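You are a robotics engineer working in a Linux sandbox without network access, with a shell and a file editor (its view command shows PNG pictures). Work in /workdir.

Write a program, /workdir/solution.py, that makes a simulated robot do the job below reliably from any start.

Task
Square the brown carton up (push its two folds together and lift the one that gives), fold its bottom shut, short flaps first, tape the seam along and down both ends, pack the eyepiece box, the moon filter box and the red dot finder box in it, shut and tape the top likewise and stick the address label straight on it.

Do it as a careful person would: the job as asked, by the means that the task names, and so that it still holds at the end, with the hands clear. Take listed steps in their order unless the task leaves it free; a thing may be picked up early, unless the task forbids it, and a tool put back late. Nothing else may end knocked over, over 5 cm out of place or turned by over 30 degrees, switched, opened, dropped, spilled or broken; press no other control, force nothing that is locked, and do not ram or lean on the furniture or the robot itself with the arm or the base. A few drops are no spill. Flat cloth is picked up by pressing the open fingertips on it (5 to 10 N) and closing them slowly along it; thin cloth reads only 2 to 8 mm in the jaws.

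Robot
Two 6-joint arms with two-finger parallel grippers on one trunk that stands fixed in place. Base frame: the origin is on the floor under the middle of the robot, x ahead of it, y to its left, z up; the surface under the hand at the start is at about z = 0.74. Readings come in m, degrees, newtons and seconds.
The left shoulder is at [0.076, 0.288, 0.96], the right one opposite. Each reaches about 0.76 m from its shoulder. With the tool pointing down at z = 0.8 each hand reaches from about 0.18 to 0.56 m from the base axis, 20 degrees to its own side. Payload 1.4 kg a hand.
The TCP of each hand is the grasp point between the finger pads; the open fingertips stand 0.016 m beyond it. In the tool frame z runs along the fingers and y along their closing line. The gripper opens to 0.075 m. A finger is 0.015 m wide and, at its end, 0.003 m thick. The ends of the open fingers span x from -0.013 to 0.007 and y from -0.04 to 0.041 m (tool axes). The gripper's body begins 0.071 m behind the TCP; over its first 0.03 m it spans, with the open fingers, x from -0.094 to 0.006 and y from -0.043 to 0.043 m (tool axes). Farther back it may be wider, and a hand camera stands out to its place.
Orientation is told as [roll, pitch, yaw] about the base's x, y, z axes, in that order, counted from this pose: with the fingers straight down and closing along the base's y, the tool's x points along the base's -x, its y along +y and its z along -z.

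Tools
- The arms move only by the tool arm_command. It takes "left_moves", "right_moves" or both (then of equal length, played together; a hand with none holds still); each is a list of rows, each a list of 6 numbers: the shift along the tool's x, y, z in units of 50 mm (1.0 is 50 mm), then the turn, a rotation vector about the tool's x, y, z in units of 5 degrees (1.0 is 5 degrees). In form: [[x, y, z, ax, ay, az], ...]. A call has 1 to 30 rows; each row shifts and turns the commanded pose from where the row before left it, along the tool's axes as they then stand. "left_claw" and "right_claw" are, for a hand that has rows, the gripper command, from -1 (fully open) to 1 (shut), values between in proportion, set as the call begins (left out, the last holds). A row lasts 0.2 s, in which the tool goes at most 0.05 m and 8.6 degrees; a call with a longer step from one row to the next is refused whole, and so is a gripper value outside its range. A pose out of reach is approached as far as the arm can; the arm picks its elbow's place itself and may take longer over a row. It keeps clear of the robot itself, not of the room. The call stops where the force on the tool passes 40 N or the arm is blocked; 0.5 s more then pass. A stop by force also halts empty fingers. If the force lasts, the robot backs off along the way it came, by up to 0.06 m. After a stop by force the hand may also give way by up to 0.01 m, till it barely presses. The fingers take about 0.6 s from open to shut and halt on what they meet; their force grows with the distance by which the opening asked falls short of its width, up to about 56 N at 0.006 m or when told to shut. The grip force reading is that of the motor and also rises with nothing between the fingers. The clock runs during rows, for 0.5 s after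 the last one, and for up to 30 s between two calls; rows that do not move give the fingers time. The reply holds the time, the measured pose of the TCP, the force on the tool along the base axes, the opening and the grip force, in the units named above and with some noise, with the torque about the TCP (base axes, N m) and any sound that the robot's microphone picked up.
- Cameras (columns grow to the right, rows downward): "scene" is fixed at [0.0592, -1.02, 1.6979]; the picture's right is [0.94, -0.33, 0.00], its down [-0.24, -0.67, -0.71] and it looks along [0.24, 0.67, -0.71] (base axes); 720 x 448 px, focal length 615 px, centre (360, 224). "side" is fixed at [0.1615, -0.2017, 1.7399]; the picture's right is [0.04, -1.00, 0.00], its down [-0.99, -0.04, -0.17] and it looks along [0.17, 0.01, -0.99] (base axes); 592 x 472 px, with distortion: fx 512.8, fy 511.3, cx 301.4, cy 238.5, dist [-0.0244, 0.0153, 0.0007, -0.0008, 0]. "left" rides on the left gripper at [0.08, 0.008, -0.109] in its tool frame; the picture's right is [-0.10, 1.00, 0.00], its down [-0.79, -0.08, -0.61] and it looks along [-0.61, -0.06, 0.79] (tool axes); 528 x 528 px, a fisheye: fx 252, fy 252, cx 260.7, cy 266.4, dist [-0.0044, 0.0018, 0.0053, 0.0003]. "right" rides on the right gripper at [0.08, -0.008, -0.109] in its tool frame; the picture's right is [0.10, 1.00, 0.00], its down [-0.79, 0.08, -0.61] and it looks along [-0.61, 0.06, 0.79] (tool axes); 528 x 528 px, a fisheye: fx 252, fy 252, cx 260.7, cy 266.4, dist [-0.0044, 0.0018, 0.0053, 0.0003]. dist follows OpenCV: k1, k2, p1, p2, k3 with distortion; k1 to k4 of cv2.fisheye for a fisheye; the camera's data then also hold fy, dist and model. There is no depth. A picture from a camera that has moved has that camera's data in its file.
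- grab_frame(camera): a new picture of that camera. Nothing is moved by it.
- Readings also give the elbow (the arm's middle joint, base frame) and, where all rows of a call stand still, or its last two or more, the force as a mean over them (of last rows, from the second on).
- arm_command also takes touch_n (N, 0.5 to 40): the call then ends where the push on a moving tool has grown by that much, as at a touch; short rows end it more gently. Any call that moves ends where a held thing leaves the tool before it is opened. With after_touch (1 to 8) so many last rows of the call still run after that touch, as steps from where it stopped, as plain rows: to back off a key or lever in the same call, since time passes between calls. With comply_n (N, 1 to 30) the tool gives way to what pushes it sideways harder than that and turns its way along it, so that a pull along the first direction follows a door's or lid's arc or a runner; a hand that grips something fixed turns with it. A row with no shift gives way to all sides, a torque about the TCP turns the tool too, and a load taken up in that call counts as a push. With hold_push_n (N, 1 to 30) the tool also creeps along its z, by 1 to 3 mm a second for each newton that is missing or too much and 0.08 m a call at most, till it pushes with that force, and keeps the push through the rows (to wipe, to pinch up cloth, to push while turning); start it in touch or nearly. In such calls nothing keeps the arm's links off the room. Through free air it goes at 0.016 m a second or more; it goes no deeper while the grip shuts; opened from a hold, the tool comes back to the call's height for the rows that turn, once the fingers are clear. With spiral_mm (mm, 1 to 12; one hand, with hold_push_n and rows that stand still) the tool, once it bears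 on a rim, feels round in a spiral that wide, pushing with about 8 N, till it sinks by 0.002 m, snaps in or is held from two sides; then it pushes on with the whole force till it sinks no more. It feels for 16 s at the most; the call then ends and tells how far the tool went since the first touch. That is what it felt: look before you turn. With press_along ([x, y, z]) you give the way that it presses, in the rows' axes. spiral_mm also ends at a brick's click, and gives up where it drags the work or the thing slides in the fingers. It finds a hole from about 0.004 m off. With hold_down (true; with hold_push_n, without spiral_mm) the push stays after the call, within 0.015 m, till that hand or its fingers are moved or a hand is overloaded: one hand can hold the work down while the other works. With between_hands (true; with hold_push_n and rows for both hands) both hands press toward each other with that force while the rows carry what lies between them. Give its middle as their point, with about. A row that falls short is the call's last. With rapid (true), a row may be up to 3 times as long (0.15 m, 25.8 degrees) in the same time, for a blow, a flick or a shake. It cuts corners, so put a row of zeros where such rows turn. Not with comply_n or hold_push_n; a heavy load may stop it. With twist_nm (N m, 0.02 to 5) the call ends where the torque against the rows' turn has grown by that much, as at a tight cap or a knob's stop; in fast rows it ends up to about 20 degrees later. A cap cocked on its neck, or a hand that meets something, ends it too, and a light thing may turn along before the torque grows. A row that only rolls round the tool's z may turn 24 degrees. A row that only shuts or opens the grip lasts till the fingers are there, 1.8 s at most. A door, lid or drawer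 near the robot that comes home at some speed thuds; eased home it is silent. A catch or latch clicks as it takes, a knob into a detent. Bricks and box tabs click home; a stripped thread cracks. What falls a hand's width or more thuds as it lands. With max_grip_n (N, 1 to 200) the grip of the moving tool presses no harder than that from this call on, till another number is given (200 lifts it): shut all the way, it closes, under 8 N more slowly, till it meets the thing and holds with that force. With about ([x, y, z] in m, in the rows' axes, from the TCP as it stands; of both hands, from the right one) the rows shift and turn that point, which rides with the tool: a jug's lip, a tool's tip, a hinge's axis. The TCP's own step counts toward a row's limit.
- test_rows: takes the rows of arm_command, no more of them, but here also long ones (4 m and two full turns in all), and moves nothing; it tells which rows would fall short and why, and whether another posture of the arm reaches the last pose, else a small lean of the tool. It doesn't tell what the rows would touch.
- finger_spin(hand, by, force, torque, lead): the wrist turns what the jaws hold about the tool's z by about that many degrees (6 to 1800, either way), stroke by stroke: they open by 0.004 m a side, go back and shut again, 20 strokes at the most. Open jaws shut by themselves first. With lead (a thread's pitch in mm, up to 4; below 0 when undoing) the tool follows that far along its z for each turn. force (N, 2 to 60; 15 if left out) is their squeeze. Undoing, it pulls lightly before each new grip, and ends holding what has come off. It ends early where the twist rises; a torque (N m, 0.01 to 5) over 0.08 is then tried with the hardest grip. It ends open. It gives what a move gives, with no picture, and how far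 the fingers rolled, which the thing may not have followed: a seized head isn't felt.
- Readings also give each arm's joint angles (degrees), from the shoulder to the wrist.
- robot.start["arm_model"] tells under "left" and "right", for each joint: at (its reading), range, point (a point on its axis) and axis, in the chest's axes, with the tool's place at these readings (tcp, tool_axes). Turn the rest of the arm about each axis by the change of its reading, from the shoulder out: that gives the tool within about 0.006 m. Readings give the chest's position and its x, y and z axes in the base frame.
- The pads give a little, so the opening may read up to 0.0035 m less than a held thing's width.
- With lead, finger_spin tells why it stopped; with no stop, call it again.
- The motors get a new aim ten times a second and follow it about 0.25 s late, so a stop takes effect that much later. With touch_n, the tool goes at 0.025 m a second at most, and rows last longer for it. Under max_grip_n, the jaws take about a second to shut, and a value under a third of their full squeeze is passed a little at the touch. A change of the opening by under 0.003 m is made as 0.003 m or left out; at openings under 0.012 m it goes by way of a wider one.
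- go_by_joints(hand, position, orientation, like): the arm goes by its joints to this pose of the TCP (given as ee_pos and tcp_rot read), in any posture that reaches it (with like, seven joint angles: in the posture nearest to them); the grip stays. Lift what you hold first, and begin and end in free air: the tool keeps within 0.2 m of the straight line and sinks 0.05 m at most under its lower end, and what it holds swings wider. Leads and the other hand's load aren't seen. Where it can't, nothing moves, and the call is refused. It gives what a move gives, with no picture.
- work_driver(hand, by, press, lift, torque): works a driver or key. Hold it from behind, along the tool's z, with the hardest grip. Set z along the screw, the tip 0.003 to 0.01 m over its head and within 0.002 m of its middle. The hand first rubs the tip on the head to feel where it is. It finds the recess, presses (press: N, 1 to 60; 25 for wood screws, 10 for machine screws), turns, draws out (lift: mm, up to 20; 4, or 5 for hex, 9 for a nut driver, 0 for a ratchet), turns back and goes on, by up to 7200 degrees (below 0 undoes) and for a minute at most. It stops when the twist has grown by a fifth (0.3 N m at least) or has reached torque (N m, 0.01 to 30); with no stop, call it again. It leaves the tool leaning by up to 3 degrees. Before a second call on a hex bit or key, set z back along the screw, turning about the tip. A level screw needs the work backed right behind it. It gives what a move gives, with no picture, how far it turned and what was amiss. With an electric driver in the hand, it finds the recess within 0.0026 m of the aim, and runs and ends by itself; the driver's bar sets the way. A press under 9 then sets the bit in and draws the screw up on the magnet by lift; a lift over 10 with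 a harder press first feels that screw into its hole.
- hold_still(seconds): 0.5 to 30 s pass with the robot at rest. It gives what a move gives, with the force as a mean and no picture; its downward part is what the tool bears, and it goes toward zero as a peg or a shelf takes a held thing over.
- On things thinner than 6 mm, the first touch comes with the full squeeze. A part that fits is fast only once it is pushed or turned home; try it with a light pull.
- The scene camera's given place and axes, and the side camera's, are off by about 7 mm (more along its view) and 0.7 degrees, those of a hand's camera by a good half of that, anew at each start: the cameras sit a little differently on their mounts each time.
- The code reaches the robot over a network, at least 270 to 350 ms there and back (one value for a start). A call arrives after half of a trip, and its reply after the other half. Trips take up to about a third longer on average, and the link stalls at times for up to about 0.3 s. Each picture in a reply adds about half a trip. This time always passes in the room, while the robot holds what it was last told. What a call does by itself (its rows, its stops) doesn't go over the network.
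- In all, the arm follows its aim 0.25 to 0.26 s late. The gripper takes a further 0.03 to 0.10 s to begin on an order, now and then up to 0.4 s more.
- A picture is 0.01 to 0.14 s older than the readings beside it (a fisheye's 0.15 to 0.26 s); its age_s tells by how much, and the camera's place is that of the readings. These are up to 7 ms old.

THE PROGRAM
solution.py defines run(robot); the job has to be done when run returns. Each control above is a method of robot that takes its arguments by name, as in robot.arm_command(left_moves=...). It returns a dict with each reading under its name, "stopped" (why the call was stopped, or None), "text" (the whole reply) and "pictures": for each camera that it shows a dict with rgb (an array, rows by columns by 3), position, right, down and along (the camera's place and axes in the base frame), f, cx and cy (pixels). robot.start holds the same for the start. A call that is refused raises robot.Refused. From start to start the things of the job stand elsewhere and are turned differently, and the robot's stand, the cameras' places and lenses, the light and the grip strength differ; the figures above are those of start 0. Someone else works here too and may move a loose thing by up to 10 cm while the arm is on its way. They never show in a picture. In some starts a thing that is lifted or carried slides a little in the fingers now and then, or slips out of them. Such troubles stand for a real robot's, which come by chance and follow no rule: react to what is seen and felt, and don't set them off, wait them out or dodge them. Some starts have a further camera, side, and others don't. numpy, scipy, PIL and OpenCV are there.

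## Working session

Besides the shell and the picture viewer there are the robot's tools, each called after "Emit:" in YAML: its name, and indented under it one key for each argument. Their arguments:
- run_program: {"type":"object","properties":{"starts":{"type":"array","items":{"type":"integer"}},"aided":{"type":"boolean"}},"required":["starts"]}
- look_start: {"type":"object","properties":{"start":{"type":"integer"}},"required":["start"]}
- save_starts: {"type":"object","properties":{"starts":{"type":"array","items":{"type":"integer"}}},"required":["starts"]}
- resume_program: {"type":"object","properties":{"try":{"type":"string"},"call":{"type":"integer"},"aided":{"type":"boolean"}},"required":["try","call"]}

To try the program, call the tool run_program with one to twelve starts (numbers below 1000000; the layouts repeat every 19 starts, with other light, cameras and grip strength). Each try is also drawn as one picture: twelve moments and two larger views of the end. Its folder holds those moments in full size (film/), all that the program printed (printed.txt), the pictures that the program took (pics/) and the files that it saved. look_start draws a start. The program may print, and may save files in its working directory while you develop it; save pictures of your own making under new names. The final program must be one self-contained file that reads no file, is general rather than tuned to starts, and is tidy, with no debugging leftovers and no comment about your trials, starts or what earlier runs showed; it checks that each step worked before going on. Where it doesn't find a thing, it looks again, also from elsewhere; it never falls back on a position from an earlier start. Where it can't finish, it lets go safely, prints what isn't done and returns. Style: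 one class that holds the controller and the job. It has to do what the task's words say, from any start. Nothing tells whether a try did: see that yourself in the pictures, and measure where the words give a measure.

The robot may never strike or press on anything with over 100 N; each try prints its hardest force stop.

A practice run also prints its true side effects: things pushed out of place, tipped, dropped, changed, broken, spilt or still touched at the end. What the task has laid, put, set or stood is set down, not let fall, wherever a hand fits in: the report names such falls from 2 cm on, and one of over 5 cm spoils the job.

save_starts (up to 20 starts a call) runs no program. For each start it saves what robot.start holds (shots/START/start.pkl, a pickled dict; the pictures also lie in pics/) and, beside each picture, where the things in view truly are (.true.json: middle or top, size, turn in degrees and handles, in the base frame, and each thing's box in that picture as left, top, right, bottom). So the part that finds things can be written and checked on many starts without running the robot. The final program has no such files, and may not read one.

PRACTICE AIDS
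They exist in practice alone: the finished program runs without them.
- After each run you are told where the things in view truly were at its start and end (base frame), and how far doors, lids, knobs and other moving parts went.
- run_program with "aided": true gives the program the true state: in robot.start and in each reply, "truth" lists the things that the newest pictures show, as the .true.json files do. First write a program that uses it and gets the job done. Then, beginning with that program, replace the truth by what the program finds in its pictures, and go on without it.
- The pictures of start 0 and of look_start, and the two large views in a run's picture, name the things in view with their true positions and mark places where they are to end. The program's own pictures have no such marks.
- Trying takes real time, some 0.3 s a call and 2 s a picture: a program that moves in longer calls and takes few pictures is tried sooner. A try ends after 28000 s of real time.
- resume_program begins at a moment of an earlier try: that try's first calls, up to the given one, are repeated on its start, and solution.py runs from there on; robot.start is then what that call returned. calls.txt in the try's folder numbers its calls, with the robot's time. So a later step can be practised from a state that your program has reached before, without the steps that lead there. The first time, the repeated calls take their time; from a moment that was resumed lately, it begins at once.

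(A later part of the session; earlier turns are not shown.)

```bash
cd /workdir && cat src/e_strokes.py
```

```text
# ---------------------------------------------------------------- what the hands do to the carton

CORNER, FLAPS = 6, 7
FAR, LEFT_END, NEAR, RIGHT_END = range(4)
ENDS = LEFT_END, RIGHT_END
GROUND, OVERLAP = TABLE + PLY, 0.032
FOLDED = 39  # A long flap that rests at this angle can be pressed shut from above.
STANDING, RESTING = TABLE + HINGE[0] + FLAP, TABLE + LID


def lying(carton, corner):
    """The carton on its long wall, with that wall where it is and the next one at this angle."""
    def rise(angle):
        return WIDTH / 2 * (heading(carton.yaw) * cos(angle) + Z * sin(angle))

    return carton.changed([0, 1, 2, CORNER], [*(carton.centre + rise(corner) - rise(carton.state[CORNER])), corner])


def folds(carton):
    """The middles of the fold that stays on the table and of the opposite one, which rises."""
    diagonal = carton.axes @ (LENGTH / 2 * X + WIDTH / 2 * heading(carton.state[CORNER]))
    return carton.centre - diagonal, carton.centre + diagonal


def flaps_at(carton, flaps, angle):
    return carton.changed([FLAPS + flap for flap in flaps], angle)


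def leaning(about, angles, axes):
    """Each of the orientations, turned by each of the angles."""
    return (turn(about, np.array(angles, float))[:, None] @ axes).reshape(-1, 3, 3)


BOTH_WAYS = leaning(Z, (0, 180), TOOL_DOWN)


def dragging(hands, carton, target):
    """Two fingertips press on the flat carton and draw it to the target."""
    reaches = []
    for name, along in ((LEFT, -0.1), (RIGHT, 0.11)):
        start, end = (each.centre + along * heading(each.yaw) + 0.005 * Z for each in (carton, target))
        steps = [Step(start + 0.03 * Z, -Z), Step(start, -Z), Step(start, -Z, -6 * Z),
                 Step(end, -Z, -6 * Z + 2 * unit(end - start)), Step(end, -Z), Step(end + 0.03 * Z, -Z)]
        reaches.append(Reach(hands[name].set(0), steps, ANY, ((1 + ANY[:, 2, 2]) / 0.15) ** 2))
    return reaches


def squaring(hands, carton, slant=-7):
    """One fingertip on the table pushes the low fold; the other, at a slant, pushes the opposite fold towards it and lifts it."""
    along, across, start = heading(carton.yaw), heading(carton.yaw + 90), carton.state[CORNER]
    steps, slanted = {}, turn(across, (slant - 6) * (start < 15))
    for name, fold, way in zip(HANDS, folds(carton) - vec(PLY, 0.008)[:, None] * Z, (along, -along)):
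        steps[name] = [Step(fold - 0.013 * way + 0.025 * Z, -Z), Step(fold - 0.013 * way, -Z, -2.5 * Z)]
    steps[LEFT] += [steps[LEFT][1], steps[LEFT][1]._replace(force=3 * along - 2.5 * Z)]
    steps[RIGHT] += [Step(fold + shift * along + 0.001 * Z, -Z) for shift in (0.013, -0.013 - OVERLAP)]
    for corner, push, shift, lean in ((2, 12, 0, 0), (5, 14, 0, 0), (6.5, 22, 0, 0), (7, 27, 0, 0), (12, 25, 0, 0), (22, 18, 0, 0),
                                      (32, 13, 0, 0), (45, 10, 0, 0), (60, 6, 0, 0), (72, 4, 0, 0), (83, 3, 0, 2),
                                      (83, 3, 0.001, 4), (86, 3, 0.07, 15), (100, 3, 0.1, 24), (114, 3, 0.1, 26)):
        low, high = folds(lying(carton, max(corner, start))) + shift * along
        push = min(push, 500 / start) * unit(high - low)
        steps[LEFT].append(Step(low + 0.014 * Z, along, push * (X + Y), turn(across, -lean)) if shift else
                           Step(low, along, push - 2 * Z, turn(across, -lean)))
        steps[RIGHT].append(Step(high - 0.008 * Z, -along, 0.4 * Z - push))
    steps[RIGHT][:9] = [step._replace(twist=slanted) for step in steps[RIGHT][:9]]
    pitches, reaches = np.arange(-16, 17, 4), []
    for name, lean in ((LEFT, -30), (RIGHT, 6)):
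        offered = leaning(along, pitches, turn(across, lean) @ turn(Z, carton.yaw + 90) @ BOTH_WAYS)
        reaches.append(Reach(hands[name].set(0), steps[name], offered, np.repeat(pitches / 8, 2) ** 2, berth=0.008))
    return reaches


def overbending(hands, carton):
    """The fingers' slanted back takes the upper fold far past square; the other hand keeps the carton from sliding."""
    along, across, low, start = heading(carton.yaw), heading(carton.yaw + 90), folds(carton)[0], carton.state[CORNER]
    stop, presser = [], []
    for corner, gap, force, lean, back, lift in (
            (start, 0.025, 0, 20, 0.02, 0.025), (start, 0.003, 0, 20, 0.01, 0), (start, 0, 1.5, 20, 0, 0),
            (max(start + 9, 80), 0, 3, 10, 0, 0), (95, 0, 4, 0, 0, 0), (110, 0, 5, -18, 0, 0), (110, 0, 5, -24, 0.02, 0.012),
            (112, 0, 5, -26, 0.14, 0.12), (125, 0, 6, -26, 0.15, 0.13), (138, 0, 6, -26, 0.15, 0.13),
            (115, 0, 1, -24, 0.15, 0.13), (90, 0.005, 0, -20, 0.15, 0.13), (80, 0.03, 0, -20, 0.15, 0.13)):
        bent, twist = lying(carton, corner), turn(across, lean)
        way = twist @ unit(-0.9 * along - Z)
        stop.append(Step(low - back * along + lift * Z, along, (force / 2 * along - 2 * Z) * (back == 0), work=bent.boxes))
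        presser.append(Step(folds(bent)[1] - (PLY + gap) * way, None, force * way, twist))
    square_on, angles = turn(Z, carton.yaw) @ BOTH_WAYS[1], range(-24, 25, 6)
    offered = leaning(along, angles, leaning(Z, angles, square_on))
    return [Reach(hands[LEFT].set(0), stop, ANY, berth=0.004),
            Reach(hands[RIGHT].set(0), presser, offered, (apart(offered, square_on) / 12) ** 2, vec(-0.035, 0, -0.004))]


def between(start, end, share):
    return start.changed(slice(6), start.state[:6] + share * (end.state[:6] - start.state[:6]))


def raising(start, end, bend):
    """The poses in which the carton is taken from lying to standing, at first with its upper flap bent out a little."""
    poses = []
    for share in np.linspace(0, 1, 7)[1:]:
        carton = between(start, end, share)
        roll = carton.state[5]
        poses.append(carton.changed(2, TABLE + (end.centre[2] - TABLE) * cos(roll) + (start.centre[2] - TABLE) * sin(roll) + 0.008))
    return [flaps_at(start, [NEAR], -bend), *poses, end]


def laying(start, end):
    """The poses in which the carton, tilted onto one of its open flaps, is drawn along and then rolled over that flap."""
    def on_foot(share, roll, lift=0.0):
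        pose = between(start, end, share).changed(5, roll)
        return pose.changed(slice(3), (1 - share) * feet[0] + share * feet[1] - pose.axes @ foot + lift * Z)

    foot = vec(0, -WIDTH / 2 - PLY, STANDING - TABLE)
    feet = [(carton.centre + carton.axes @ foot) * (X + Y) + TABLE * Z for carton in (start, end)]
    return [on_foot(*pose) for pose in ((0, 180), (0.15, 170), (0.55, 164), (1, 160), (1, 150, -0.002), (1, 138, -0.003),
                                        (1, 126, -0.003), (1, 113), (1, 100), (1, 90))]


def pinching(hand, cartons, flap, aside):
    """A hand takes a long flap by its free edge, holds it while the carton passes through these poses, and leaves."""
    def step(carton, out):
        centre, _, axes = carton.boxes[4 + flap]
        return Step(centre + axes @ vec(aside, 0, out), twist=axes * vec(1, -1, 1), work=carton.boxes)

    steps = [step(cartons[0], 0.065), *(step(carton, 0.018) for carton in cartons), step(cartons[-1], 0.065)]
    reach = Reach(hand.set(0.045), steps, leaning(Y, range(-77, 78, 7), BOTH_WAYS))
    wrist = np.degrees(reach.joints(steps[1], reach.offered)[0][:, 4])
    reach.dislike += np.nan_to_num(np.maximum(abs(wrist - 90) - 45, 0) / 10) ** 2
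    return reach


def waiting(hand, work=()):
    """A hand that keeps out of the way on its own side."""
    return Reach(hand, [Step(vec(0.33, 0.33 * SIDE[hand.name] - 0.07, 1.03), work=work)], ANY, 1 + ANY[:, 2, 2], berth=0.03)


def squeezing(hands, cartons, pivot, follow):
    """Two fingertips take the carton by its short walls, between which it is free to swing, and carry it along."""
    reaches = []
    for name in HANDS:
        side, steps, dislike = np.sign(cartons[0].axes[1, 0]) * SIDE[name], [], 0
        for carton, gap, push in [(cartons[0], 0.025, 0), (cartons[0], 0, 0), *((each, 0, 6.5) for each in cartons), (cartons[-1], 0.025, 0)]:
            centre, _, axes = carton.boxes[LEFT_END if side > 0 else RIGHT_END]
            inward, twist = axes[:, 1], turn(Z, follow * wrapped(carton.yaw - cartons[0].yaw))
            face = centre + axes @ vec(side * pivot[1], -PLY / 2, pivot[2])
            steps.append(Step(face - gap * inward, inward, push * (0.1 * Z - side * carton.axes[:, 0]), twist,
                              [Box(face + 0.1 * inward, vec(0.17 if pivot.any() else 0.09, 0.1, 0.17), axes)]))
            slant = np.abs(inward @ twist @ ANY)  # Only a corner of the fingertip lets the carton swing.
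            dislike = np.maximum(dislike, (np.maximum(vec(0.25, 0.4, 0.6) - slant, 0) ** 2).sum(1) / (0.08 if pivot.any() else 0.2) ** 2)
        reaches.append(Reach(hands[name].set(0), steps, ANY, dislike))
    return reaches


class Fold(Reach):
    """A fingertip that folds an upper flap from where it stands to a goal. Open jaws push with a pad, which does not slip."""

    def __init__(self, hand, carton, flap, goal, radius, aside=0.0):
        self.carton, self.flap, self.goal, self.radius, self.aside = carton, flap, goal, radius, aside
        self.start, self.out = carton.state[FLAPS + flap], -carton.boxes[flap].axes[:, 1]
        self.effort = 0.0 if flap in ENDS else 3.0  # The steps are planned for a stiff crease.
        steps = [self.step(self.start, 0.014, 0.028), self.step(self.start, 0.012)]
        steps += [self.step(angle) for angle in np.linspace(self.start + 15, goal, 5)]
        dislike = 0
        if hand.width:
            askew, lean = np.abs(cross(self.out, Z) @ ANY)[:, 1], -(self.out @ ANY)[:, 2]
            dislike = (askew / 0.25) ** 2 + ((lean - 0.35) / 0.12) ** 2 + (np.maximum(ANY_LEAN - 50, 0) / 8) ** 2
        super().__init__(hand, steps, ANY, dislike, berth=0.008)

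    def step(self, angle, gap=0.0, beyond=0.0):
        boxes = flaps_at(self.carton, [self.flap], angle).boxes
        centre, _, axes = boxes[4 + self.flap]
        point = centre + axes @ vec(self.aside, PLY / 2 + gap, self.radius + beyond - FLAP / 2)
        force = np.interp(angle, (0, 15, 45, 80), (0.5, 6.5, 6, 3.5)) if self.start < 20 else 2.5
        force = -(force + self.effort) * (gap == 0) * (axes[:, 1] + np.interp(angle, (15, 50), (0.3, 0)) * Z)
        return Step(point, -axes[:, 1], force, turn(axes[:, 0], np.interp(angle, (100, 150), (0, -16))), boxes)

    def working_point(self, step, axes):
        outward = axes[..., 1] * np.sign(axes[..., 1] @ self.out)[..., None]
        return fingertip(axes, step.way) + outward * (self.hand.width / 2 + 0.002 * (self.hand.width > 0))

    def angle(self, point):
        """The flap's angle when the fingertip is at the point."""
        centre, _, axes = flaps_at(self.carton, [self.flap], 0).boxes[4 + self.flap]
        _, out, up = (point - centre) @ axes + vec(0, PLY / 2, FLAP / 2)
        return np.degrees(np.arctan2(-out, up) + PLY / self.radius)


class Brace(Reach):
    """A fingertip across the carton from a fold, which takes that fold's push."""

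    def __init__(self, hand, fold):
        opposite, self.fold = (fold.flap + 2) % 4, fold
        centre, _, axes = fold.carton.boxes[opposite]
        self.point = centre + axes @ vec(fold.aside, -PLY / 2, 0.07 if fold.carton.state[FLAPS + opposite] < 10 else 0.038)
        super().__init__(hand, [self.step(0, 0.016, 0.028), self.step(0, 0.012), self.step(20)], ANY,
                         (np.maximum(ANY_LEAN - 62, 0) / 8) ** 2, berth=0.008)

    def step(self, angle, gap=0.0, beyond=0.0):
        way, pushing = self.fold.out, self.fold.step(angle, gap)
        return Step(self.point - gap * way + beyond * Z, way, -way * dot(pushing.force, way), work=pushing.work)


def folding(hands, carton, pusher, flap):
    """One hand folds a flap and the other braces the carton, so that their pushes cancel but for a twist towards square."""
    aside = np.clip(0.0008 * (90 - carton.state[CORNER]), -0.007, 0.007) * (flap in ENDS)
    opening, goal, radius = (0.03, 98, 0.06) if flap in ENDS else (0.04, 90, 0.062)
    fold = Fold(hands[pusher].set(opening), carton, flap, goal, radius, aside)
    return [fold, Brace(hands[OTHER[pusher]].set(0), fold)]


def overfolding(hands, carton):
    """The two hands take both short flaps so far in that they spring back to level."""
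    return [Fold(hands[name].set(0), carton, flap, 152, 0.053) for name, flap in zip(HANDS, ENDS)]


def spreading(hands, carton, aside):
    """Each hand takes a long flap, this far towards its own end, and bends it out."""
    cartons = [carton, *(flaps_at(carton, (FAR, NEAR), angle) for angle in (-14, -28, -8))]
    return [pinching(hands[name], cartons, flap, aside) for name, flap in zip(HANDS, (FAR, NEAR))]


# ---------------------------------------------------------------- what the hands do with the tape gun and the goods

GUN_WEIGHT, HANDLE, ACROSS_REEL, GUN_OPENING, ROLLER_RADIUS = 4.5, 0.022, 0.055, 0.056, 0.012
HOVER, PINCH = 0.012, vec(0, 0.016 - LABEL[1] / 2, 0)
TAPING_GRIP = -0.05, -10, 1
TURNING_GRIPS = {(along, lean, flip): (lean / 15) ** 2 + 3 * flip + 3 * (along > -0.08)
                 for along in (-0.085, -0.05) for lean in (0, -20, 20, -40, 40) for flip in (0, 1)}
# Along, across, above the table, and how far a box may dip. The short flaps clear the stack only in the middle.
STOWAGE = {"eyepiece box": (0.009, 0.023, 0.013, [0]), "moon filter box": (-0.042, 0.041, 0.023, [0, 6, 12, 18]),
           "red dot finder box": (0.002, 0.015, 0.053, [0])}
STOWING_GRIPS = (0, 0.024), (8, 0.022), (13, 0.017), (17, 0.013)
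MOVING_GRIPS = {grip: (grip[0] / 30) ** 2 for grip in [*((lean, 0.025) for lean in range(-45, 31, 15)), (30, -0.001), (45, -0.002)]}
END, TOP = LENGTH / 2 + PLY + ROLLER_RADIUS, LID + ROLLER_RADIUS


def in_tool(thing, tcp, axes):
    return thing.posed((thing.centre - tcp) @ axes, axes.T @ thing.axes)


def squared(held):
    """A thing in the tool's frame, once the jaws have turned its faces square to themselves."""
    normal = held.axes[:, abs(held.axes[1]).argmax()]
    twist = Rotation.align_vectors([np.sign(normal[1]) * Y], [normal])[0].as_matrix()
    return held.posed(twist @ held.centre, twist @ held.axes)


def taking(hand, things, grip, near=(), dislike=0):
    """Fingers first to the grip (a place and an orientation in the thing's frame) on the thing in each of these poses."""
    steps = [Step(thing.centre + thing.axes @ (grip[0] - back * grip[1][:, 2]), twist=thing.axes, work=[*thing.boxes, *near])
             for thing in things for back in (0.06, 0)]
    return Reach(hand, steps, grip[1][None], dislike, berth=0.008)


def placing(hand, things):
    """The held thing through these poses."""
    return Reach(hand, [Step(thing.centre, twist=thing.axes) for thing in things], hand.held.axes.T[None], at=hand.held.centre, berth=0.008)


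def raised(thing, height):
    return thing.changed(2, thing.centre[2] + height)


def lifted(step, height, share=0.0):
    """The step this much higher, with a share of its force."""
    return step._replace(point=step.point + height * Z, force=share * step.force)


def gun_grip(along, lean, flip):
    """A grip from above on the gun's handle."""
    return vec(along, -0.018, -0.005), turn(Y, lean) @ BOTH_WAYS[flip]


def awkward_grips(gun):
    """Grips on a fallen gun, each after what it costs and with the pose in which the jaws are square to it.

    On edge it is taken across its reel or trailed by its roller, else by its handle. Jaws that come askew roll it as they shut."""
    for lean, flip, roll in itertools.product(range(-60, 61, 15), (0, 1), (0, -14, 14, -28, 28)):
        grips = [(0, *gun_grip(along, lean, flip)) for along in (-0.085, -0.05)]
        if gun.state[5] < -70:
            grips = [(cost, place, turn(X, 90) @ grips[0][2]) for cost, place in ((0, REEL - 0.022 * Y), (9, ROLLER)) if abs(roll) < 20]
        for cost, place, axes in grips:
            pivot, twist = gun.centre + gun.axes @ place, turn(gun.axes[:, 0], roll)
            yield cost + (lean / 25) ** 2 + (roll / 9) ** 2, gun.posed(pivot + twist @ (gun.centre - pivot), twist @ gun.axes), (place, axes)


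def roller_step(carton, along, up, tilt, push=0.0, press=0.0):
    """The gun's roller along the seam from the middle and above the top; the gun leans forward by the tilt."""
    seam, level = heading(carton.yaw), turn(Z, carton.yaw)
    return Step(carton.centre + along * seam + (TOP + up) * Z, None, push * seam - press * Z,
                level @ turn(Y, tilt) @ np.column_stack([-Z, -X, Y]))


def taping(hands, carton):
    """The gun's way up the first end and on, with the other hand on both flaps; then the rest, with it beside the seam."""
    def rolling(*steps):
        return Reach(gun, [roller_step(carton, *step) for step in steps], held.axes.T[None], at=held.centre + held.axes @ ROLLER)

    def holding(along, across, press, push=0, way=-Z):
        return Step(carton.centre + level @ vec(along, across, LID), way, level @ vec(push, 0, -press), work=shut)

    level, shut = turn(Z, carton.yaw), flaps_at(carton, range(4), 90).boxes
    held = hands[RIGHT].held or in_tool(Thing(gun_parts, ZERO), *gun_grip(*TAPING_GRIP))
    gun = hands[RIGHT].set(HANDLE, held, GUN_WEIGHT)
    gun.tool = np.vstack([gun.tool, [*(held.centre + held.axes @ BUTT), 0.036]])  # The robot keeps wide of its other arm.
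    astride, wide, close = holding(0.055, 0, 14, way=None), holding(0.08, -0.057, 9), holding(0.08, -0.03, 14, 2.5)
    return ([rolling((-END - 0.025, 0.015, -10), (-END - 0.025, -0.07, -10), (-END, -0.07, -10, 7), (-END, -0.047, -10, 7, -2),
                     (-END, -0.024, -10, 7, -2), (-END, -0.018, -10, 1.5), (0.022 - END, 0.001, -10, 0.5),
                     (0.027 - END, 0, -10, 1, 6), (-0.05, 0, -4, 0.7, 7)),
             Reach(hands[LEFT].set(0.072), [lifted(astride, 0.075), lifted(astride, 0.007, 0.5), astride],
                   leaning(level[:, 1], range(-60, 61, 6), level @ BOTH_WAYS), at=vec(-0.003, 0, TIP + 0.003))],
            [rolling((-0.05, 0, -4, 1, 7), (0, 0, 15, 1, 7), (0.04, 0, 30, 1, 7), (0.075, 0, 42, 1, 7),
                     (END - ROLLER_RADIUS - 0.005, 0, 42, 0, 6), (END, -0.026, 49), (END, -0.026, 49, -6.5, 1), (END, -0.076, 49, -6.5, 2),
                     (END, -0.07, 32, -4), (END, -0.065, 22, -4), (END + 0.025, -0.055, 36)),
             Reach(hands[LEFT].set(0), [lifted(holding(0.08, -0.1, 0), 0.075)] * 3 + [lifted(wide, 0.02), wide, lifted(close, 0.02), close], ANY)])


def box_grip(box, lean, inset):
    """A grip on the upper sides of a box, this far from the end on the side of the hand's camera or, below zero, from the other."""
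    size = box.state[6:]
    along, up = np.sign(inset) * (size[1] / 2 - min(abs(inset), size[1] / 4)), size[2] / 2 + 0.004 + 0.0002 * max(lean, 0) * (inset > 0)
    return vec(0, along, up), turn(X, lean) @ np.column_stack([Y, X, -Z])


def tipping(hand, top, way, before, beyond):
    """A fingertip that tips a thing over this way, from this far before the middle of its top to this far beyond it."""
    places = (-before, 0.031), (-before, -0.009), (beyond, -0.009), (beyond - 0.006, 0.031)
    return Reach(hand.set(0), [Step(top + along * way + up * Z, way) for along, up in places], ANY)


def stowing(hand, carton, along, across, bottom, dips):
    """Ways to lower the held box across the carton, with the camera outside on the far side, each after what it costs."""
    size, end, side = hand.held.state[6:], np.sign(hand.held.axes[0, 1]), np.sign(carton.axes[:, 1] @ (carton.centre - vec(0.06, 0.3, 0)))
    for tilt, dip in itertools.product((0, -4, 4, -9, 9, -15, 15, -21, 21), dips):
        z = TABLE + bottom + size[2] / 2 * cos(tilt) + size[0] / 2 * abs(sin(tilt))
        poses = [hand.held.changed(slice(6), (*(carton.centre + carton.axes @ vec(along, side * across * share, 0))[:2], height,
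                                              carton.yaw + 90 - 90 * side * end, tilt + more * np.sign(tilt), end * dip))
                 for share, height, more in ((0.3, 0.975, 15), (1, 0.87, 6), (1, z + HOVER, 0))]
        yield (tilt / 10) ** 2 + (dip / 18) ** 2, placing(hand, poses)


def label_grip(azimuth, flip):
    """An orientation, in the label's axes, of jaws that close on its faces."""
    return turn(Z, azimuth) @ turn(Y, flip) @ np.column_stack([-X, Z, Y])


def by_free_end(hand, label, grip, places, pitches, work=()):
    """Fingers at places (back, up) from the label's free end, which they bend up by one of the pitches."""
    steps = [Step(label.centre + label.axes @ (PINCH - back * grip[:, 2] + up * Z), twist=label.axes, work=work) for back, up in places]
    return Reach(hand, steps, leaning(X, -pitches, grip), ((pitches - pitches[0]) / 25) ** 2, TIP * Z, 0.008)


def peeling(hand, feeder, grip):
    return by_free_end(hand.set(0.036), feeder, grip, ((0.04, 0), (0, 0), (0.002, 0.022), (0.025, 0.1)), np.arange(10, 46, 5), feeder.boxes[1:])


def labelling(hand, label, grip):
    """Fingers that lay the label down, its far end first, and draw back from it."""
    return by_free_end(hand.set(0), label, grip, ((-0.005, 0.11), (-0.005, 0.05), (-0.002, 0.028), (0, 0.016), (0.035, 0.018), (0.06, 0.06)),
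                       np.arange(20, 46, 5))


def pressing(hand, label, places, force):
    """Open fingertips that press on the label at each of the places along it."""
    steps = []
    for along in places:
        point = label.centre + along * label.axes[:, 1]
        steps += [Step(point + 0.018 * Z), Step(point, force=-force * Z), Step(point + 0.018 * Z)]
    offered = leaning(label.axes[:, 0], range(-48, 49, 6), turn(Z, label.yaw + 90) @ BOTH_WAYS)
    return Reach(hand.set(0.04), steps, offered, ((1 + offered[:, 2, 2]) / 0.2) ** 2, vec(-0.003, 0, TIP))
```

```bash
cd /workdir && sed -n 1,440p src/g_job.py
```

```text
    # ------------------------------------------------------------ choosing places

    def room(self, thing, *but):
        """The gap between the thing and the nearest other one, the table apart."""
        return distance(thing.points, self.boxes("table", *but)).min()

    def inside_edge(self, thing, along, across):
        """How far the given extent of the thing, along and across its yaw, stays from the table's front edge."""
        return thing.centre[0] - abs(along * cos(thing.yaw)) - abs(across * sin(thing.yaw)) - self.things["table"].centre[0]

    @staticmethod
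    def rated(options, rate, most):
        """Of (cost, option) pairs, the one that costs least once what rate gives for its option is added."""
        best = (np.inf, None)
        for count, (cost, option) in enumerate(sorted(options, key=lambda pair: pair[0])):
            if cost >= best[0] - 0.5 or count >= most * (1 if best[0] < cost + 8 else 4):
                break
            best = min(best, (cost + rate(option), option), key=lambda pair: pair[0])
        return best

    def cheapest(self, options, rate, most=25):
        best = self.rated(options, rate, most)[1]
        if best is None:
            raise Unfinished("there is no place where the hands can get at the work")
        return best

    def least_cost(self, reaches, boxes):
        """What the cheapest of several reaches costs, each of which offers one orientation."""
        return self.rated([(reach.dislike[0], reach) for reach in reaches], lambda reach: plan([reach], boxes) - reach.dislike[0], 40)[0]

    def best_way(self, ways, but=("carton",), beside=False):
        """The cheapest of several lists of reaches, planned."""
        return self.cheapest([(0, way) for way in ways], lambda way: self.plan(*way, but=but, beside=beside))

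    def flat_places(self):
        """Places for the flat carton, each after how far it would have to be drawn."""
        for x, y, yaw in itertools.product(np.arange(0.33, 0.53, 0.02), np.arange(-0.3, -0.08, 0.015), (-100, -90, -80)):
            there = self.carton.changed([0, 1, 3], (x, y, yaw))
            if self.inside_edge(there, 0.18, 0.05) > 0.02:
                yield (norm(there.centre - self.carton.centre) + abs(yaw - self.carton.yaw) * 0.002) / 0.05, there

    def squaring_cost(self, carton, but=("carton",)):
        """What it costs to square the flat carton up at its place, and then to take it by a flap."""
        lack, boxes = max(0.02 - min(self.room(lying(carton, corner), *but) for corner in (2, 25)), 0), self.boxes(*but)
        if lack > 0.018:
            return np.inf
        squared = lying(carton.changed(0, carton.centre[0] - 0.008), 88)
        taking = min(plan([pinching(self.hands[LEFT], [flaps_at(squared, [NEAR], -bend)], NEAR, 0)], boxes) for bend in (0, 9))
        return plan(squaring(self.hands, carton), boxes) + (lack / 0.008) ** 2 - 4 + np.clip(taking / 2 - 3, 0, 10)

    def stations(self, height):
        """Places for the upright carton where it can be shut and taped, each after how likely that is to be hard."""
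        for x, y, yaw in itertools.product(np.arange(0.32, 0.57, 0.02), np.arange(-0.225, -0.02, 0.015), range(121, 142, 4)):
            carton = Thing(carton_parts, (x, y, height), yaw, shape=[90] + [0] * 8)
            aside = y + 0.145 - 0.008 * (yaw - 130) + 0.25 * (x - 0.4) - 0.4 * (STANDING - height)
            inside, room = self.inside_edge(carton, 0.11, 0.08), self.room(carton, "carton")
            if abs(aside) < 0.07 and inside > -0.035 and room > 0.01:
                lack = np.hypot(max(0.06 - room, 0), max(0.005 - inside, 0))
                yield (lack / 0.02) ** 2 + (aside / 0.03) ** 2 + ((x - 0.41) / 0.06) ** 2 + ((yaw - 129) / 8) ** 2, carton

    def station(self, height):
        return self.cheapest(self.stations(height), self.shutting_cost, 15)

    def remembered(self, choose, *arguments):
        """The place that this way of choosing gave when it was first asked."""
        key = choose.__name__, *np.round(arguments, 2)
        if key not in self.chosen:
            self.chosen[key] = choose(*arguments)
        return self.chosen[key]

    # ------------------------------------------------------------ squaring the carton and standing it up

    def drag(self, target):
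        reaches = dragging(self.hands, self.carton, target)
        self.begin(*self.best_way([reaches]))
        self.carry_on(reaches, 1, 3)
        self.carry_on(reaches, 3, speed=STEADY)
        self.track(target)

    def push_folds(self, slant):
        """Pushes the carton's two folds together and lifts the one that gives."""
        def span():
            return norm(self.where(lifter, lifter.steps[4]) - self.where(stop, stop.steps[4]))

        stop, lifter = reaches = self.best_way([squaring(self.hands, self.carton, slant)])
        carton, along = self.carton, heading(self.carton.yaw)
        self.begin(*reaches)
        self.feel({reach: reach.steps[1] for reach in reaches})
        opened = self.carry_on(reaches, 2, 4) and span() > norm(np.subtract(*folds(carton))) - 0.8 * OVERLAP
        if opened:
            for reach in reaches:
                reach.bias += along * dot(self.where(reach, reach.steps[4]) - reach.steps[4].point, along)
            self.carry_on(reaches, 4, 8, 0.06, rest=3)
            before = span()
            opened = self.carry_on(reaches, 8, 12, 0.07) and (0.012 if carton.state[CORNER] < 30 else -0.02) < before - span() < 0.05
        if opened:
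            self.carry_on(reaches, 12, None, 0.08, rest=3)
            self.withdraw({LEFT: 0.005 * Z, RIGHT: 0.15 * along})
            carton = carton.changed(slice(2), (carton.centre + self.where(stop, stop.steps[4]) - folds(carton)[0])[:2])
        else:
            self.follow({reach: [reach.steps[4]._replace(force=ZERO)] for reach in reaches}, 0.07)
        self.withdraw({LEFT: 0.02 * Z - 0.02 * along, RIGHT: 0.02 * Z + 0.02 * along})
        self.track(*(lying(carton, corner) for corner in np.arange(2, 68, 5)[::-1 if opened else 1]))

    def overbend(self):
        """Takes the walls so far past square that they spring back to about square."""
        reaches = self.best_way([overbending(self.hands, self.carton)])
        self.begin(*reaches)
        self.carry_on(reaches, 1, 3)
        self.carry_on(reaches, 3, 7, 0.06)
        self.carry_on(reaches, 7, 10, 0.12)
        self.call("hold_still", seconds=8 if self.carton.state[CORNER] > 70 else 3)
        self.carry_on(reaches, 10, speed=STEADY)
        self.track(*(lying(self.carton, corner) for corner in range(88, 30, -5)))

    def make_room(self):
        """Draws the flat carton to where its folds are good to get at, and first moves the gun away if it is too near."""
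        cost, target = self.rated(self.flat_places(), self.squaring_cost, 250)
        if cost > 6 and not self.gun_home and distance((target or self.carton).points, self.things["gun"].boxes).min() < 0.07:
            target = self.cheapest(self.flat_places(), partial(self.squaring_cost, but=("carton", "gun")), 250)
            self.move_gun(self.gun_aside(self.find_gun(), target))
            self.track(self.carton)
        for _ in range(3):
            if not target or self.squaring_cost(self.carton) < self.squaring_cost(target) + 4:
                return
            self.drag(target)

    def square(self):
        for slant in (-7, -11, -3):
            if self.carton.state[CORNER] < 15:
                self.make_room()
            if self.carton.state[CORNER] < 52:
                self.push_folds(slant)
            if 52 <= self.carton.state[CORNER] < 81:
                self.overbend()
            if self.carton.state[CORNER] >= 81:
                return
        if self.carton.state[CORNER] < 76:
            raise Unfinished("the carton could not be squared")

    def swing(self, cartons, pivot, gain=0.0):
        """Carries the carton, between two fingertips, through these poses and lets go."""
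        def span():
            return norm(np.subtract(*(self.where(reach, reach.steps[1]) for reach in reaches)))

        reaches = self.best_way([squeezing(self.hands, cartons, pivot, follow) for follow in (1, 0.7, 0.4)])
        self.begin(*reaches)
        self.settle({reach: reach.steps[0] for reach in reaches})
        self.carry_on(reaches, 1, 3)
        self.feel({reach: reach.steps[2] for reach in reaches})
        held = span()
        for index in range(3, len(cartons) + 2):
            if not self.carry_on(reaches, index, index + 1, 0.07, gain=gain) or span() < held - 0.025:
                break
        self.follow({reach: [reach.steps[index]._replace(force=ZERO)] for reach in reaches})
        self.withdraw({reach.hand.name: -0.03 * reach.steps[index].way for reach in reaches})

    def shutting_cost(self, carton):
        """What it costs to tape the seam and, where they still stand, to fold the flaps that are hard to get at."""
        boxes, flaps = self.boxes("carton"), carton.state[FLAPS:]
        cost = sum(plan(way, boxes) for way in taping(self.hands, carton))
        for flap, folded in ((FAR, ENDS), (RIGHT_END, [LEFT_END])):
            if cost < np.inf and flaps[flap] < FOLDED:
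                before = flaps_at(carton, folded, 90 if flap == FAR else 55)
                cost += min(plan(folding(self.hands, before, name, flap), boxes) for name in HANDS)
        if cost < np.inf and flaps[RIGHT_END] < 80:
            cost += plan(overfolding(self.hands, flaps_at(carton, ENDS, 55)), boxes)
        return cost

    def shift(self, target):
        """Shifts the upright carton as far towards the target as the hands can take it in one go."""
        def poses(share):
            return [between(self.carton, target, part) for part in np.linspace(0, share, 4)]

        share = self.cheapest([(12 * (1 - share), share) for share in (1, 0.7, 0.5, 0.3)], lambda share: min(
            plan(squeezing(self.hands, poses(share), ZERO, follow), self.boxes("carton")) for follow in (1, 0.4)))
        cartons = poses(share)
        across = cartons[-1].axes[:, 1]
        self.swing(cartons + cartons[-1:], ZERO, 0.7 * np.outer(across, across))
        self.track(cartons[-1])

    def bring_to_station(self):
        for worse in (4, 4, 7, 12, FEASIBLE):
            if (cost := self.shutting_cost(self.carton)) < 8:
                return
            station = self.carton.changed(slice(4), self.remembered(self.station, self.carton.centre[2]).state[:4])
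            if cost < self.shutting_cost(station) + worse:
                return
            self.shift(station)
        raise Unfinished("the carton could not be brought to where it can be shut and taped")

    def raisings(self, start, end):
        """Ways to take the lying carton by its upper long flap and to stand it up, each after what it costs."""
        swept = [box for carton in raising(start, end, 0) for box in carton.boxes]
        return [((bend / 7) ** 2, [pinching(self.hands[name], raising(start, end, bend), NEAR, aside), waiting(self.hands[OTHER[name]], swept)])
                for bend, aside, name in itertools.product((0, 5, 9, 14), (0, -0.05, 0.05), HANDS)]

    def raising_cost(self, end, start):
        return min(plan(way, self.boxes("carton")) + cost for cost, way in self.raisings(start, end)[::6])

    def bring_within_reach(self, end):
        """Shifts the lying carton if it is much easier to stand up from elsewhere."""
        if (cost := self.raising_cost(end, self.carton)) > 12:
            places = []
            for x, y, yaw in itertools.product(*[np.arange(-0.06, 0.07, 0.02)] * 2, (0, -12, 12)):
                there = self.carton.changed(slice(4), self.carton.state[:4] + (x, y, 0, yaw))
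                if self.inside_edge(there, 0.105, 0.126) > 0 and self.room(there, "carton") > 0.012:
                    places.append(((np.hypot(x, y) / 0.04) ** 2 + (yaw / 15) ** 2, there))
            less, there = self.rated(places, partial(self.raising_cost, end), 20)
            if less < cost - 5:
                with contextlib.suppress(Unfinished):
                    self.shift(there)

    @contextlib.contextmanager
    def pinch(self, *reaches):
        """Takes hold of flaps at the second steps of the reaches; afterwards lets go and leaves."""
        for index in (0, 1):
            self.settle({reach: reach.steps[index] for reach in reaches})
        try:
            for reach in reaches:
                self.grip(reach.hand.set(0), 35)
            yield
        finally:
            for reach in reaches:
                self.grip(reach.hand)
        self.carry_on(reaches, -1, speed=STEADY)

    def stand_up(self, *choice):
        """Stands the lying carton, with the end up that faces the robot, at the place that is chosen so."""
        if not self.lies():
            return
        station = self.remembered(*choice)
        end = self.carton.changed(slice(6), station.state[:6]).changed(3, station.yaw - 180)
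        self.bring_within_reach(end)
        start = self.carton
        holder, idle = self.cheapest(self.raisings(start, end), lambda way: self.plan(*way, but=["carton"]))
        self.begin(holder, idle)
        with self.pinch(holder):
            self.carry_on([holder], 2, -2, STEADY)
            self.close_in({holder: holder.steps[-2]})
        self.track(end.changed(3, station.yaw), scans=() if end.state[FLAPS + 4] else [(CORNER, range(70, 111, 3))], instead=start)
        if self.lies():
            raise Unfinished("the carton did not stand up")

    def lies(self):
        return self.carton.state[5] == 90

    def lay_down(self):
        """Lays the carton, which stands on its top flaps, on a long wall with those flaps towards the robot."""
        if self.lies():
            return
        standing, station = self.carton, self.remembered(self.packing_place)
        start = Thing(carton_parts, self.carton.centre, self.carton.yaw - 180, 0, 180, [90] + [0] * 4 + [90] * 4)
        boxes, options = self.boxes("carton"), []
        pivot, upright = vec(0, 0.035, -0.02), start.changed(slice(6), station.state[:6] - 180 * np.eye(6)[3])
        for x, y, yaw in itertools.product(np.arange(0.46, 0.59, 0.015), np.arange(-0.24, -0.03, 0.02), (-90, -80, -70, -60)):
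            end = start.changed(slice(6), (x, y, GROUND + WIDTH / 2, yaw, 0, 90))
            if self.inside_edge(end, 0.105, 0.126) > 0.01:
                options.append((((x - 0.48) / 0.03) ** 2 + ((y - start.centre[1]) / 0.07) ** 2 + ((yaw + 75) / 20) ** 2, end))

        def rate(end):
            poses = laying(start, end)
            lack = max(0.03 - min(self.room(pose, "carton") for pose in poses[1::2]), 0)
            cost = (lack / 0.008) ** 2 + (plan(squeezing(self.hands, poses, pivot, 0.7), boxes) if lack < 0.022 else np.inf)
            return cost + self.raising_cost(upright, end) if cost < FEASIBLE else np.inf

        end = self.rated(options, rate, 30)[1]
        if end:
            self.swing(laying(start, end), pivot)
            self.track(end, instead=standing)
        else:
            self.shift(self.remembered(self.station, STANDING))
        if not self.lies():
            raise Unfinished("the carton does not lie yet")

    # ------------------------------------------------------------ flaps

    def bend(self, ways, seconds):
        """Takes the fingertips round with their flaps, harder where those lag, and after some seconds back. Returns the angle felt."""
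        reaches = self.best_way(ways)
        folds = [reach for reach in reaches if isinstance(reach, Fold)]
        self.begin(*reaches)
        self.settle({reach: reach.steps[1] for reach in reaches})
        angles, goal, wall = [np.mean([fold.start for fold in folds])], folds[0].goal, self.carton.boxes[folds[0].flap].axes
        lead = angles[0] - 8
        for fold in folds:
            fold.effort = 0.0
        self.follow({reach: [reach.step(angles[0] + 5)._replace(force=ZERO)] for reach in reaches}, 0.06)
        while angles[-1] < goal - 4 and (len(angles) < 7 or angles[-1] > angles[-6] + 5):
            lead = min(lead + 16, angles[-1] + 16, goal)
            steps = {reach: reach.step(lead) for reach in reaches}
            if not self.follow({reach: [step] for reach, step in steps.items()}, 0.06):
                break
            tips = {reach: self.where(reach, step, FLEX) for reach, step in steps.items()}
            shift = sum(tips[reach] - reach.point for reach in reaches if reach not in folds) * np.ones(3) @ wall[:, 1] * wall[:, 1]
            angles.append(np.mean([fold.angle(tips[fold] - shift) for fold in folds]))
            for reach in reaches:
                miss = (reach.step(angles[-1]).point - tips[reach]) @ wall
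                reach.bias = np.clip(reach.bias + wall @ (miss * (0.7, 0.5, 0.25)), -0.04, 0.04)
            for fold in folds:
                fold.effort = np.clip(fold.effort + 0.1 * (lead - angles[-1]), -1, 5)
        self.call("hold_still", seconds=seconds)
        for reach in reaches:
            reach.bias = ZERO
        back = np.linspace(angles[-1], 0.45 * angles[-1], 5)
        retreat = {reach: [*(reach.step(angle, 0.003) for angle in back), reach.step(back[-1], 0.02, 0.02)] for reach in reaches}
        if not self.follow(retreat, STEADY):
            self.follow(retreat, STEADY)
        rest, flaps = np.interp(seconds, (0, 4, 10), (0.52, 0.6, 0.63)) * angles[-1], [fold.flap for fold in folds]
        self.track(flaps_at(self.carton, flaps, rest), scans=[(FLAPS + flap, np.arange(-4, rest + 25, 4)) for flap in flaps])
        return angles[-1]

    def grip(self, hand, force=200):
        """Opens or shuts a hand where it stands and returns the opening that it reaches."""
        self.hands[hand.name] = hand
        claw = 1 if hand.held else 1 - 2 * hand.width / OPEN
        self.call("arm_command", **{f"{hand.name}_moves": [[0] * 6] * 4, f"{hand.name}_claw": claw}, max_grip_n=force)
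        return self.reading[f"{hand.name}_grip_width"]

    def fold(self, flaps, least, seconds):
        """Folds each of the flaps that is not yet at the least angle."""
        for flap in flaps:
            if self.carton.state[FLAPS + flap] < least:
                felt = self.bend([folding(self.hands, self.carton, name, flap) for name in HANDS], seconds)
                if flap in ENDS and felt < 15 and max(self.carton.state[FLAPS + FAR], self.carton.state[FLAPS + NEAR]) > -3:
                    self.spread()
                self.check_flaps([flap], least)

    def spread(self):
        """Bends the long flaps out, so that the short ones no longer catch on them."""
        reaches = self.best_way([spreading(self.hands, self.carton, aside) for aside in (0, 0.04)])
        self.begin(*reaches)
        with self.pinch(*reaches):
            self.carry_on(reaches, 2, -1)
        self.track(flaps_at(self.carton, (FAR, NEAR), -7), scans=[(FLAPS + flap, range(-28, 9, 4)) for flap in (FAR, NEAR)])

    def check_flaps(self, flaps, least):
        if min(self.carton.state[FLAPS + flap] for flap in flaps) < least:
            raise Unfinished("a flap is not folded far enough")

    def fold_short_flaps(self):
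        """The long flaps only get over the short ones if those rest level."""
        self.bring_to_station()
        self.fold(ENDS, 30, 0.5)
        for _ in range(2):
            self.bend([overfolding(self.hands, self.carton)], 9)
            if min(self.carton.state[FLAPS + flap] for flap in ENDS) > 86:
                return
        self.check_flaps(ENDS, 80)

    def fold_long_flaps(self):
        self.bring_to_station()
        self.fold((FAR, NEAR), FOLDED, 2)

    # ------------------------------------------------------------ taking things and putting them down

    def take(self, name, hand, ways, width, weight=0.0, force=200):
        """Takes a thing in the best of the given ways and lifts it."""
        self.park(OTHER[hand])
        reach, = self.best_way([[way] for way in ways], [name], beside=True)
        self.begin(reach)
        thing = self.aim_at(name, reach)
        above, around = reach.steps[:2]
        self.follow({reach: [above, around._replace(point=0.2 * above.point + 0.8 * around.point)]}, STEADY)
        if self.close_in({reach: around}, blocked=0.02) > 0.02:
            raise Unfinished(f"the fingers met something beside the {name}")
        arm = self.arm(hand)
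        if abs(self.grip(reach.hand.set(width, squared(in_tool(thing, arm.tcp, arm.axes)), weight), force) - width) > 0.007:
            self.grip(reach.hand)
            self.follow({reach: [above]}, STEADY)
            raise Unfinished(f"the fingers missed the {name}")
        self.load = Load(name, hand, self.things.pop(name), reach.hand.width)
        self.follow({reach: [above]}, 0.06)

    def set_down(self, reach, opening):
        """Lowers the load from the last step of the reach, which is just above its place, and lets go."""
        holding, last = reach.hand, reach.steps[-1]
        self.hands[holding.name] = holding.set(holding.width, holding.held)
        self.follow({reach: [last._replace(point=last.point - (HOVER + 0.006) * Z)]})
        self.grip(holding.set(opening))
        self.things[self.load.name], self.load = holding.held.posed(last.point - HOVER * Z, last.twist).changed([4, 5], 0), None
        self.follow({reach: reach.steps[::-1]}, 0.12)

    def put(self, target):
        reach = placing(self.hands[self.load.hand], [raised(target, 0.06), raised(target, HOVER)])
        self.begin(reach)
        self.close_in({reach: reach.steps[0]})
        self.carry_on([reach], 1, speed=STEADY)
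        self.set_down(reach, self.load.opening)

    def park(self, *names):
        self.begin(*self.best_way([[waiting(self.hands[name]) for name in names]], (), len(names) == 1))

    # ------------------------------------------------------------ packing

    def stowage(self, name):
        """The place for a box. The second one keeps its distance from where the first has come to lie."""
        (along, *rest), miss = STOWAGE[name], self.misses[0][0] if len(self.misses) == 1 else 0
        return along + np.clip(0.7 * miss, -0.007, 0.004), *rest

    def stowing_costs(self, name, carton):
        """What it costs to stow the box with each of the grips."""
        box, boxes, costs = Thing(solid, ZERO, shape=self.things[name].state[6:]), self.boxes(name, "carton") + carton.boxes, {}
        for grip in STOWING_GRIPS:
            holding = self.hands[LEFT].set(box.state[6] + 0.006, in_tool(box, *box_grip(box, *grip)))
            costs[grip] = self.rated(stowing(holding, carton, *self.stowage(name)), lambda reach: plan([reach], boxes), 30)[0]
        return costs

    def box_ways(self, boxes, costs):
        """Ways to take a box, given in one or more poses, with each of the grips, whose further costs are given."""
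        (width, _, height), label = boxes[0].state[6:], self.things["feeder"].boxes[0]
        for slack, tight in ((0.008 + 0.3 * height, 0), (0.012, 2)):
            hand = self.hands[LEFT].set(width + slack)
            for (grip, cost), flip in itertools.product(costs.items(), (0, 180)):
                yield taking(hand, [box.changed(3, box.yaw + flip) for box in boxes], box_grip(boxes[0], *grip),
                             [label._replace(half=label.half + 0.008 * Z)], cost + tight)

    def taking_cost(self, name, boxes, costs, carton):
        return self.least_cost(self.box_ways(boxes, costs), self.boxes(name, "carton") + carton.boxes)

    def packing_place(self):
        """A place for the open carton where the left hand can reach its floor and, if possible, the goods beside it."""
        station, options = flaps_at(self.cheapest(self.stations(RESTING), lambda _: 0), range(4, 8), 90), []
        for x, y, yaw in itertools.product(np.arange(0.3, 0.53, 0.02), np.arange(-0.21, 0.02, 0.02), range(105, 156, 10)):
            carton = station.changed([0, 1, 3], (x, y, yaw))
            beyond, overhang = max(np.hypot(x - 0.06, y - 0.3) - 0.49, 0), max(-self.inside_edge(carton, 0.11, 0.08), 0)
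            if beyond < 0.1 and overhang < 0.028 and (room := self.room(carton, "carton")) > 0.015:
                lacks = vec(beyond / 0.035, overhang / 0.015, max(0.08 - room, 0) / 0.02, norm(carton.centre - station.centre) / 0.1)
                options.append((lacks @ lacks, carton))

        def rate(carton):
            total = plan(squeezing(self.hands, [carton], ZERO, 1), self.boxes("carton"))
            for name in GOODS:
                if total < np.inf and name in self.things:
                    costs, farther = (self.stowing_costs(name, carton.changed(1, carton.centre[1] - miss)) for miss in (0, 0.01))
                    costs = {grip: np.clip(farther[grip], cost, cost + 10) for grip, cost in costs.items()}
                    direct, restaged = self.taking_cost(name, [self.things[name]], costs, carton), min(costs.values()) + 8
                    total += direct if direct <= restaged else min(direct, restaged + self.taking_cost(name, [self.things[name]], MOVING_GRIPS, carton))
            return total
```

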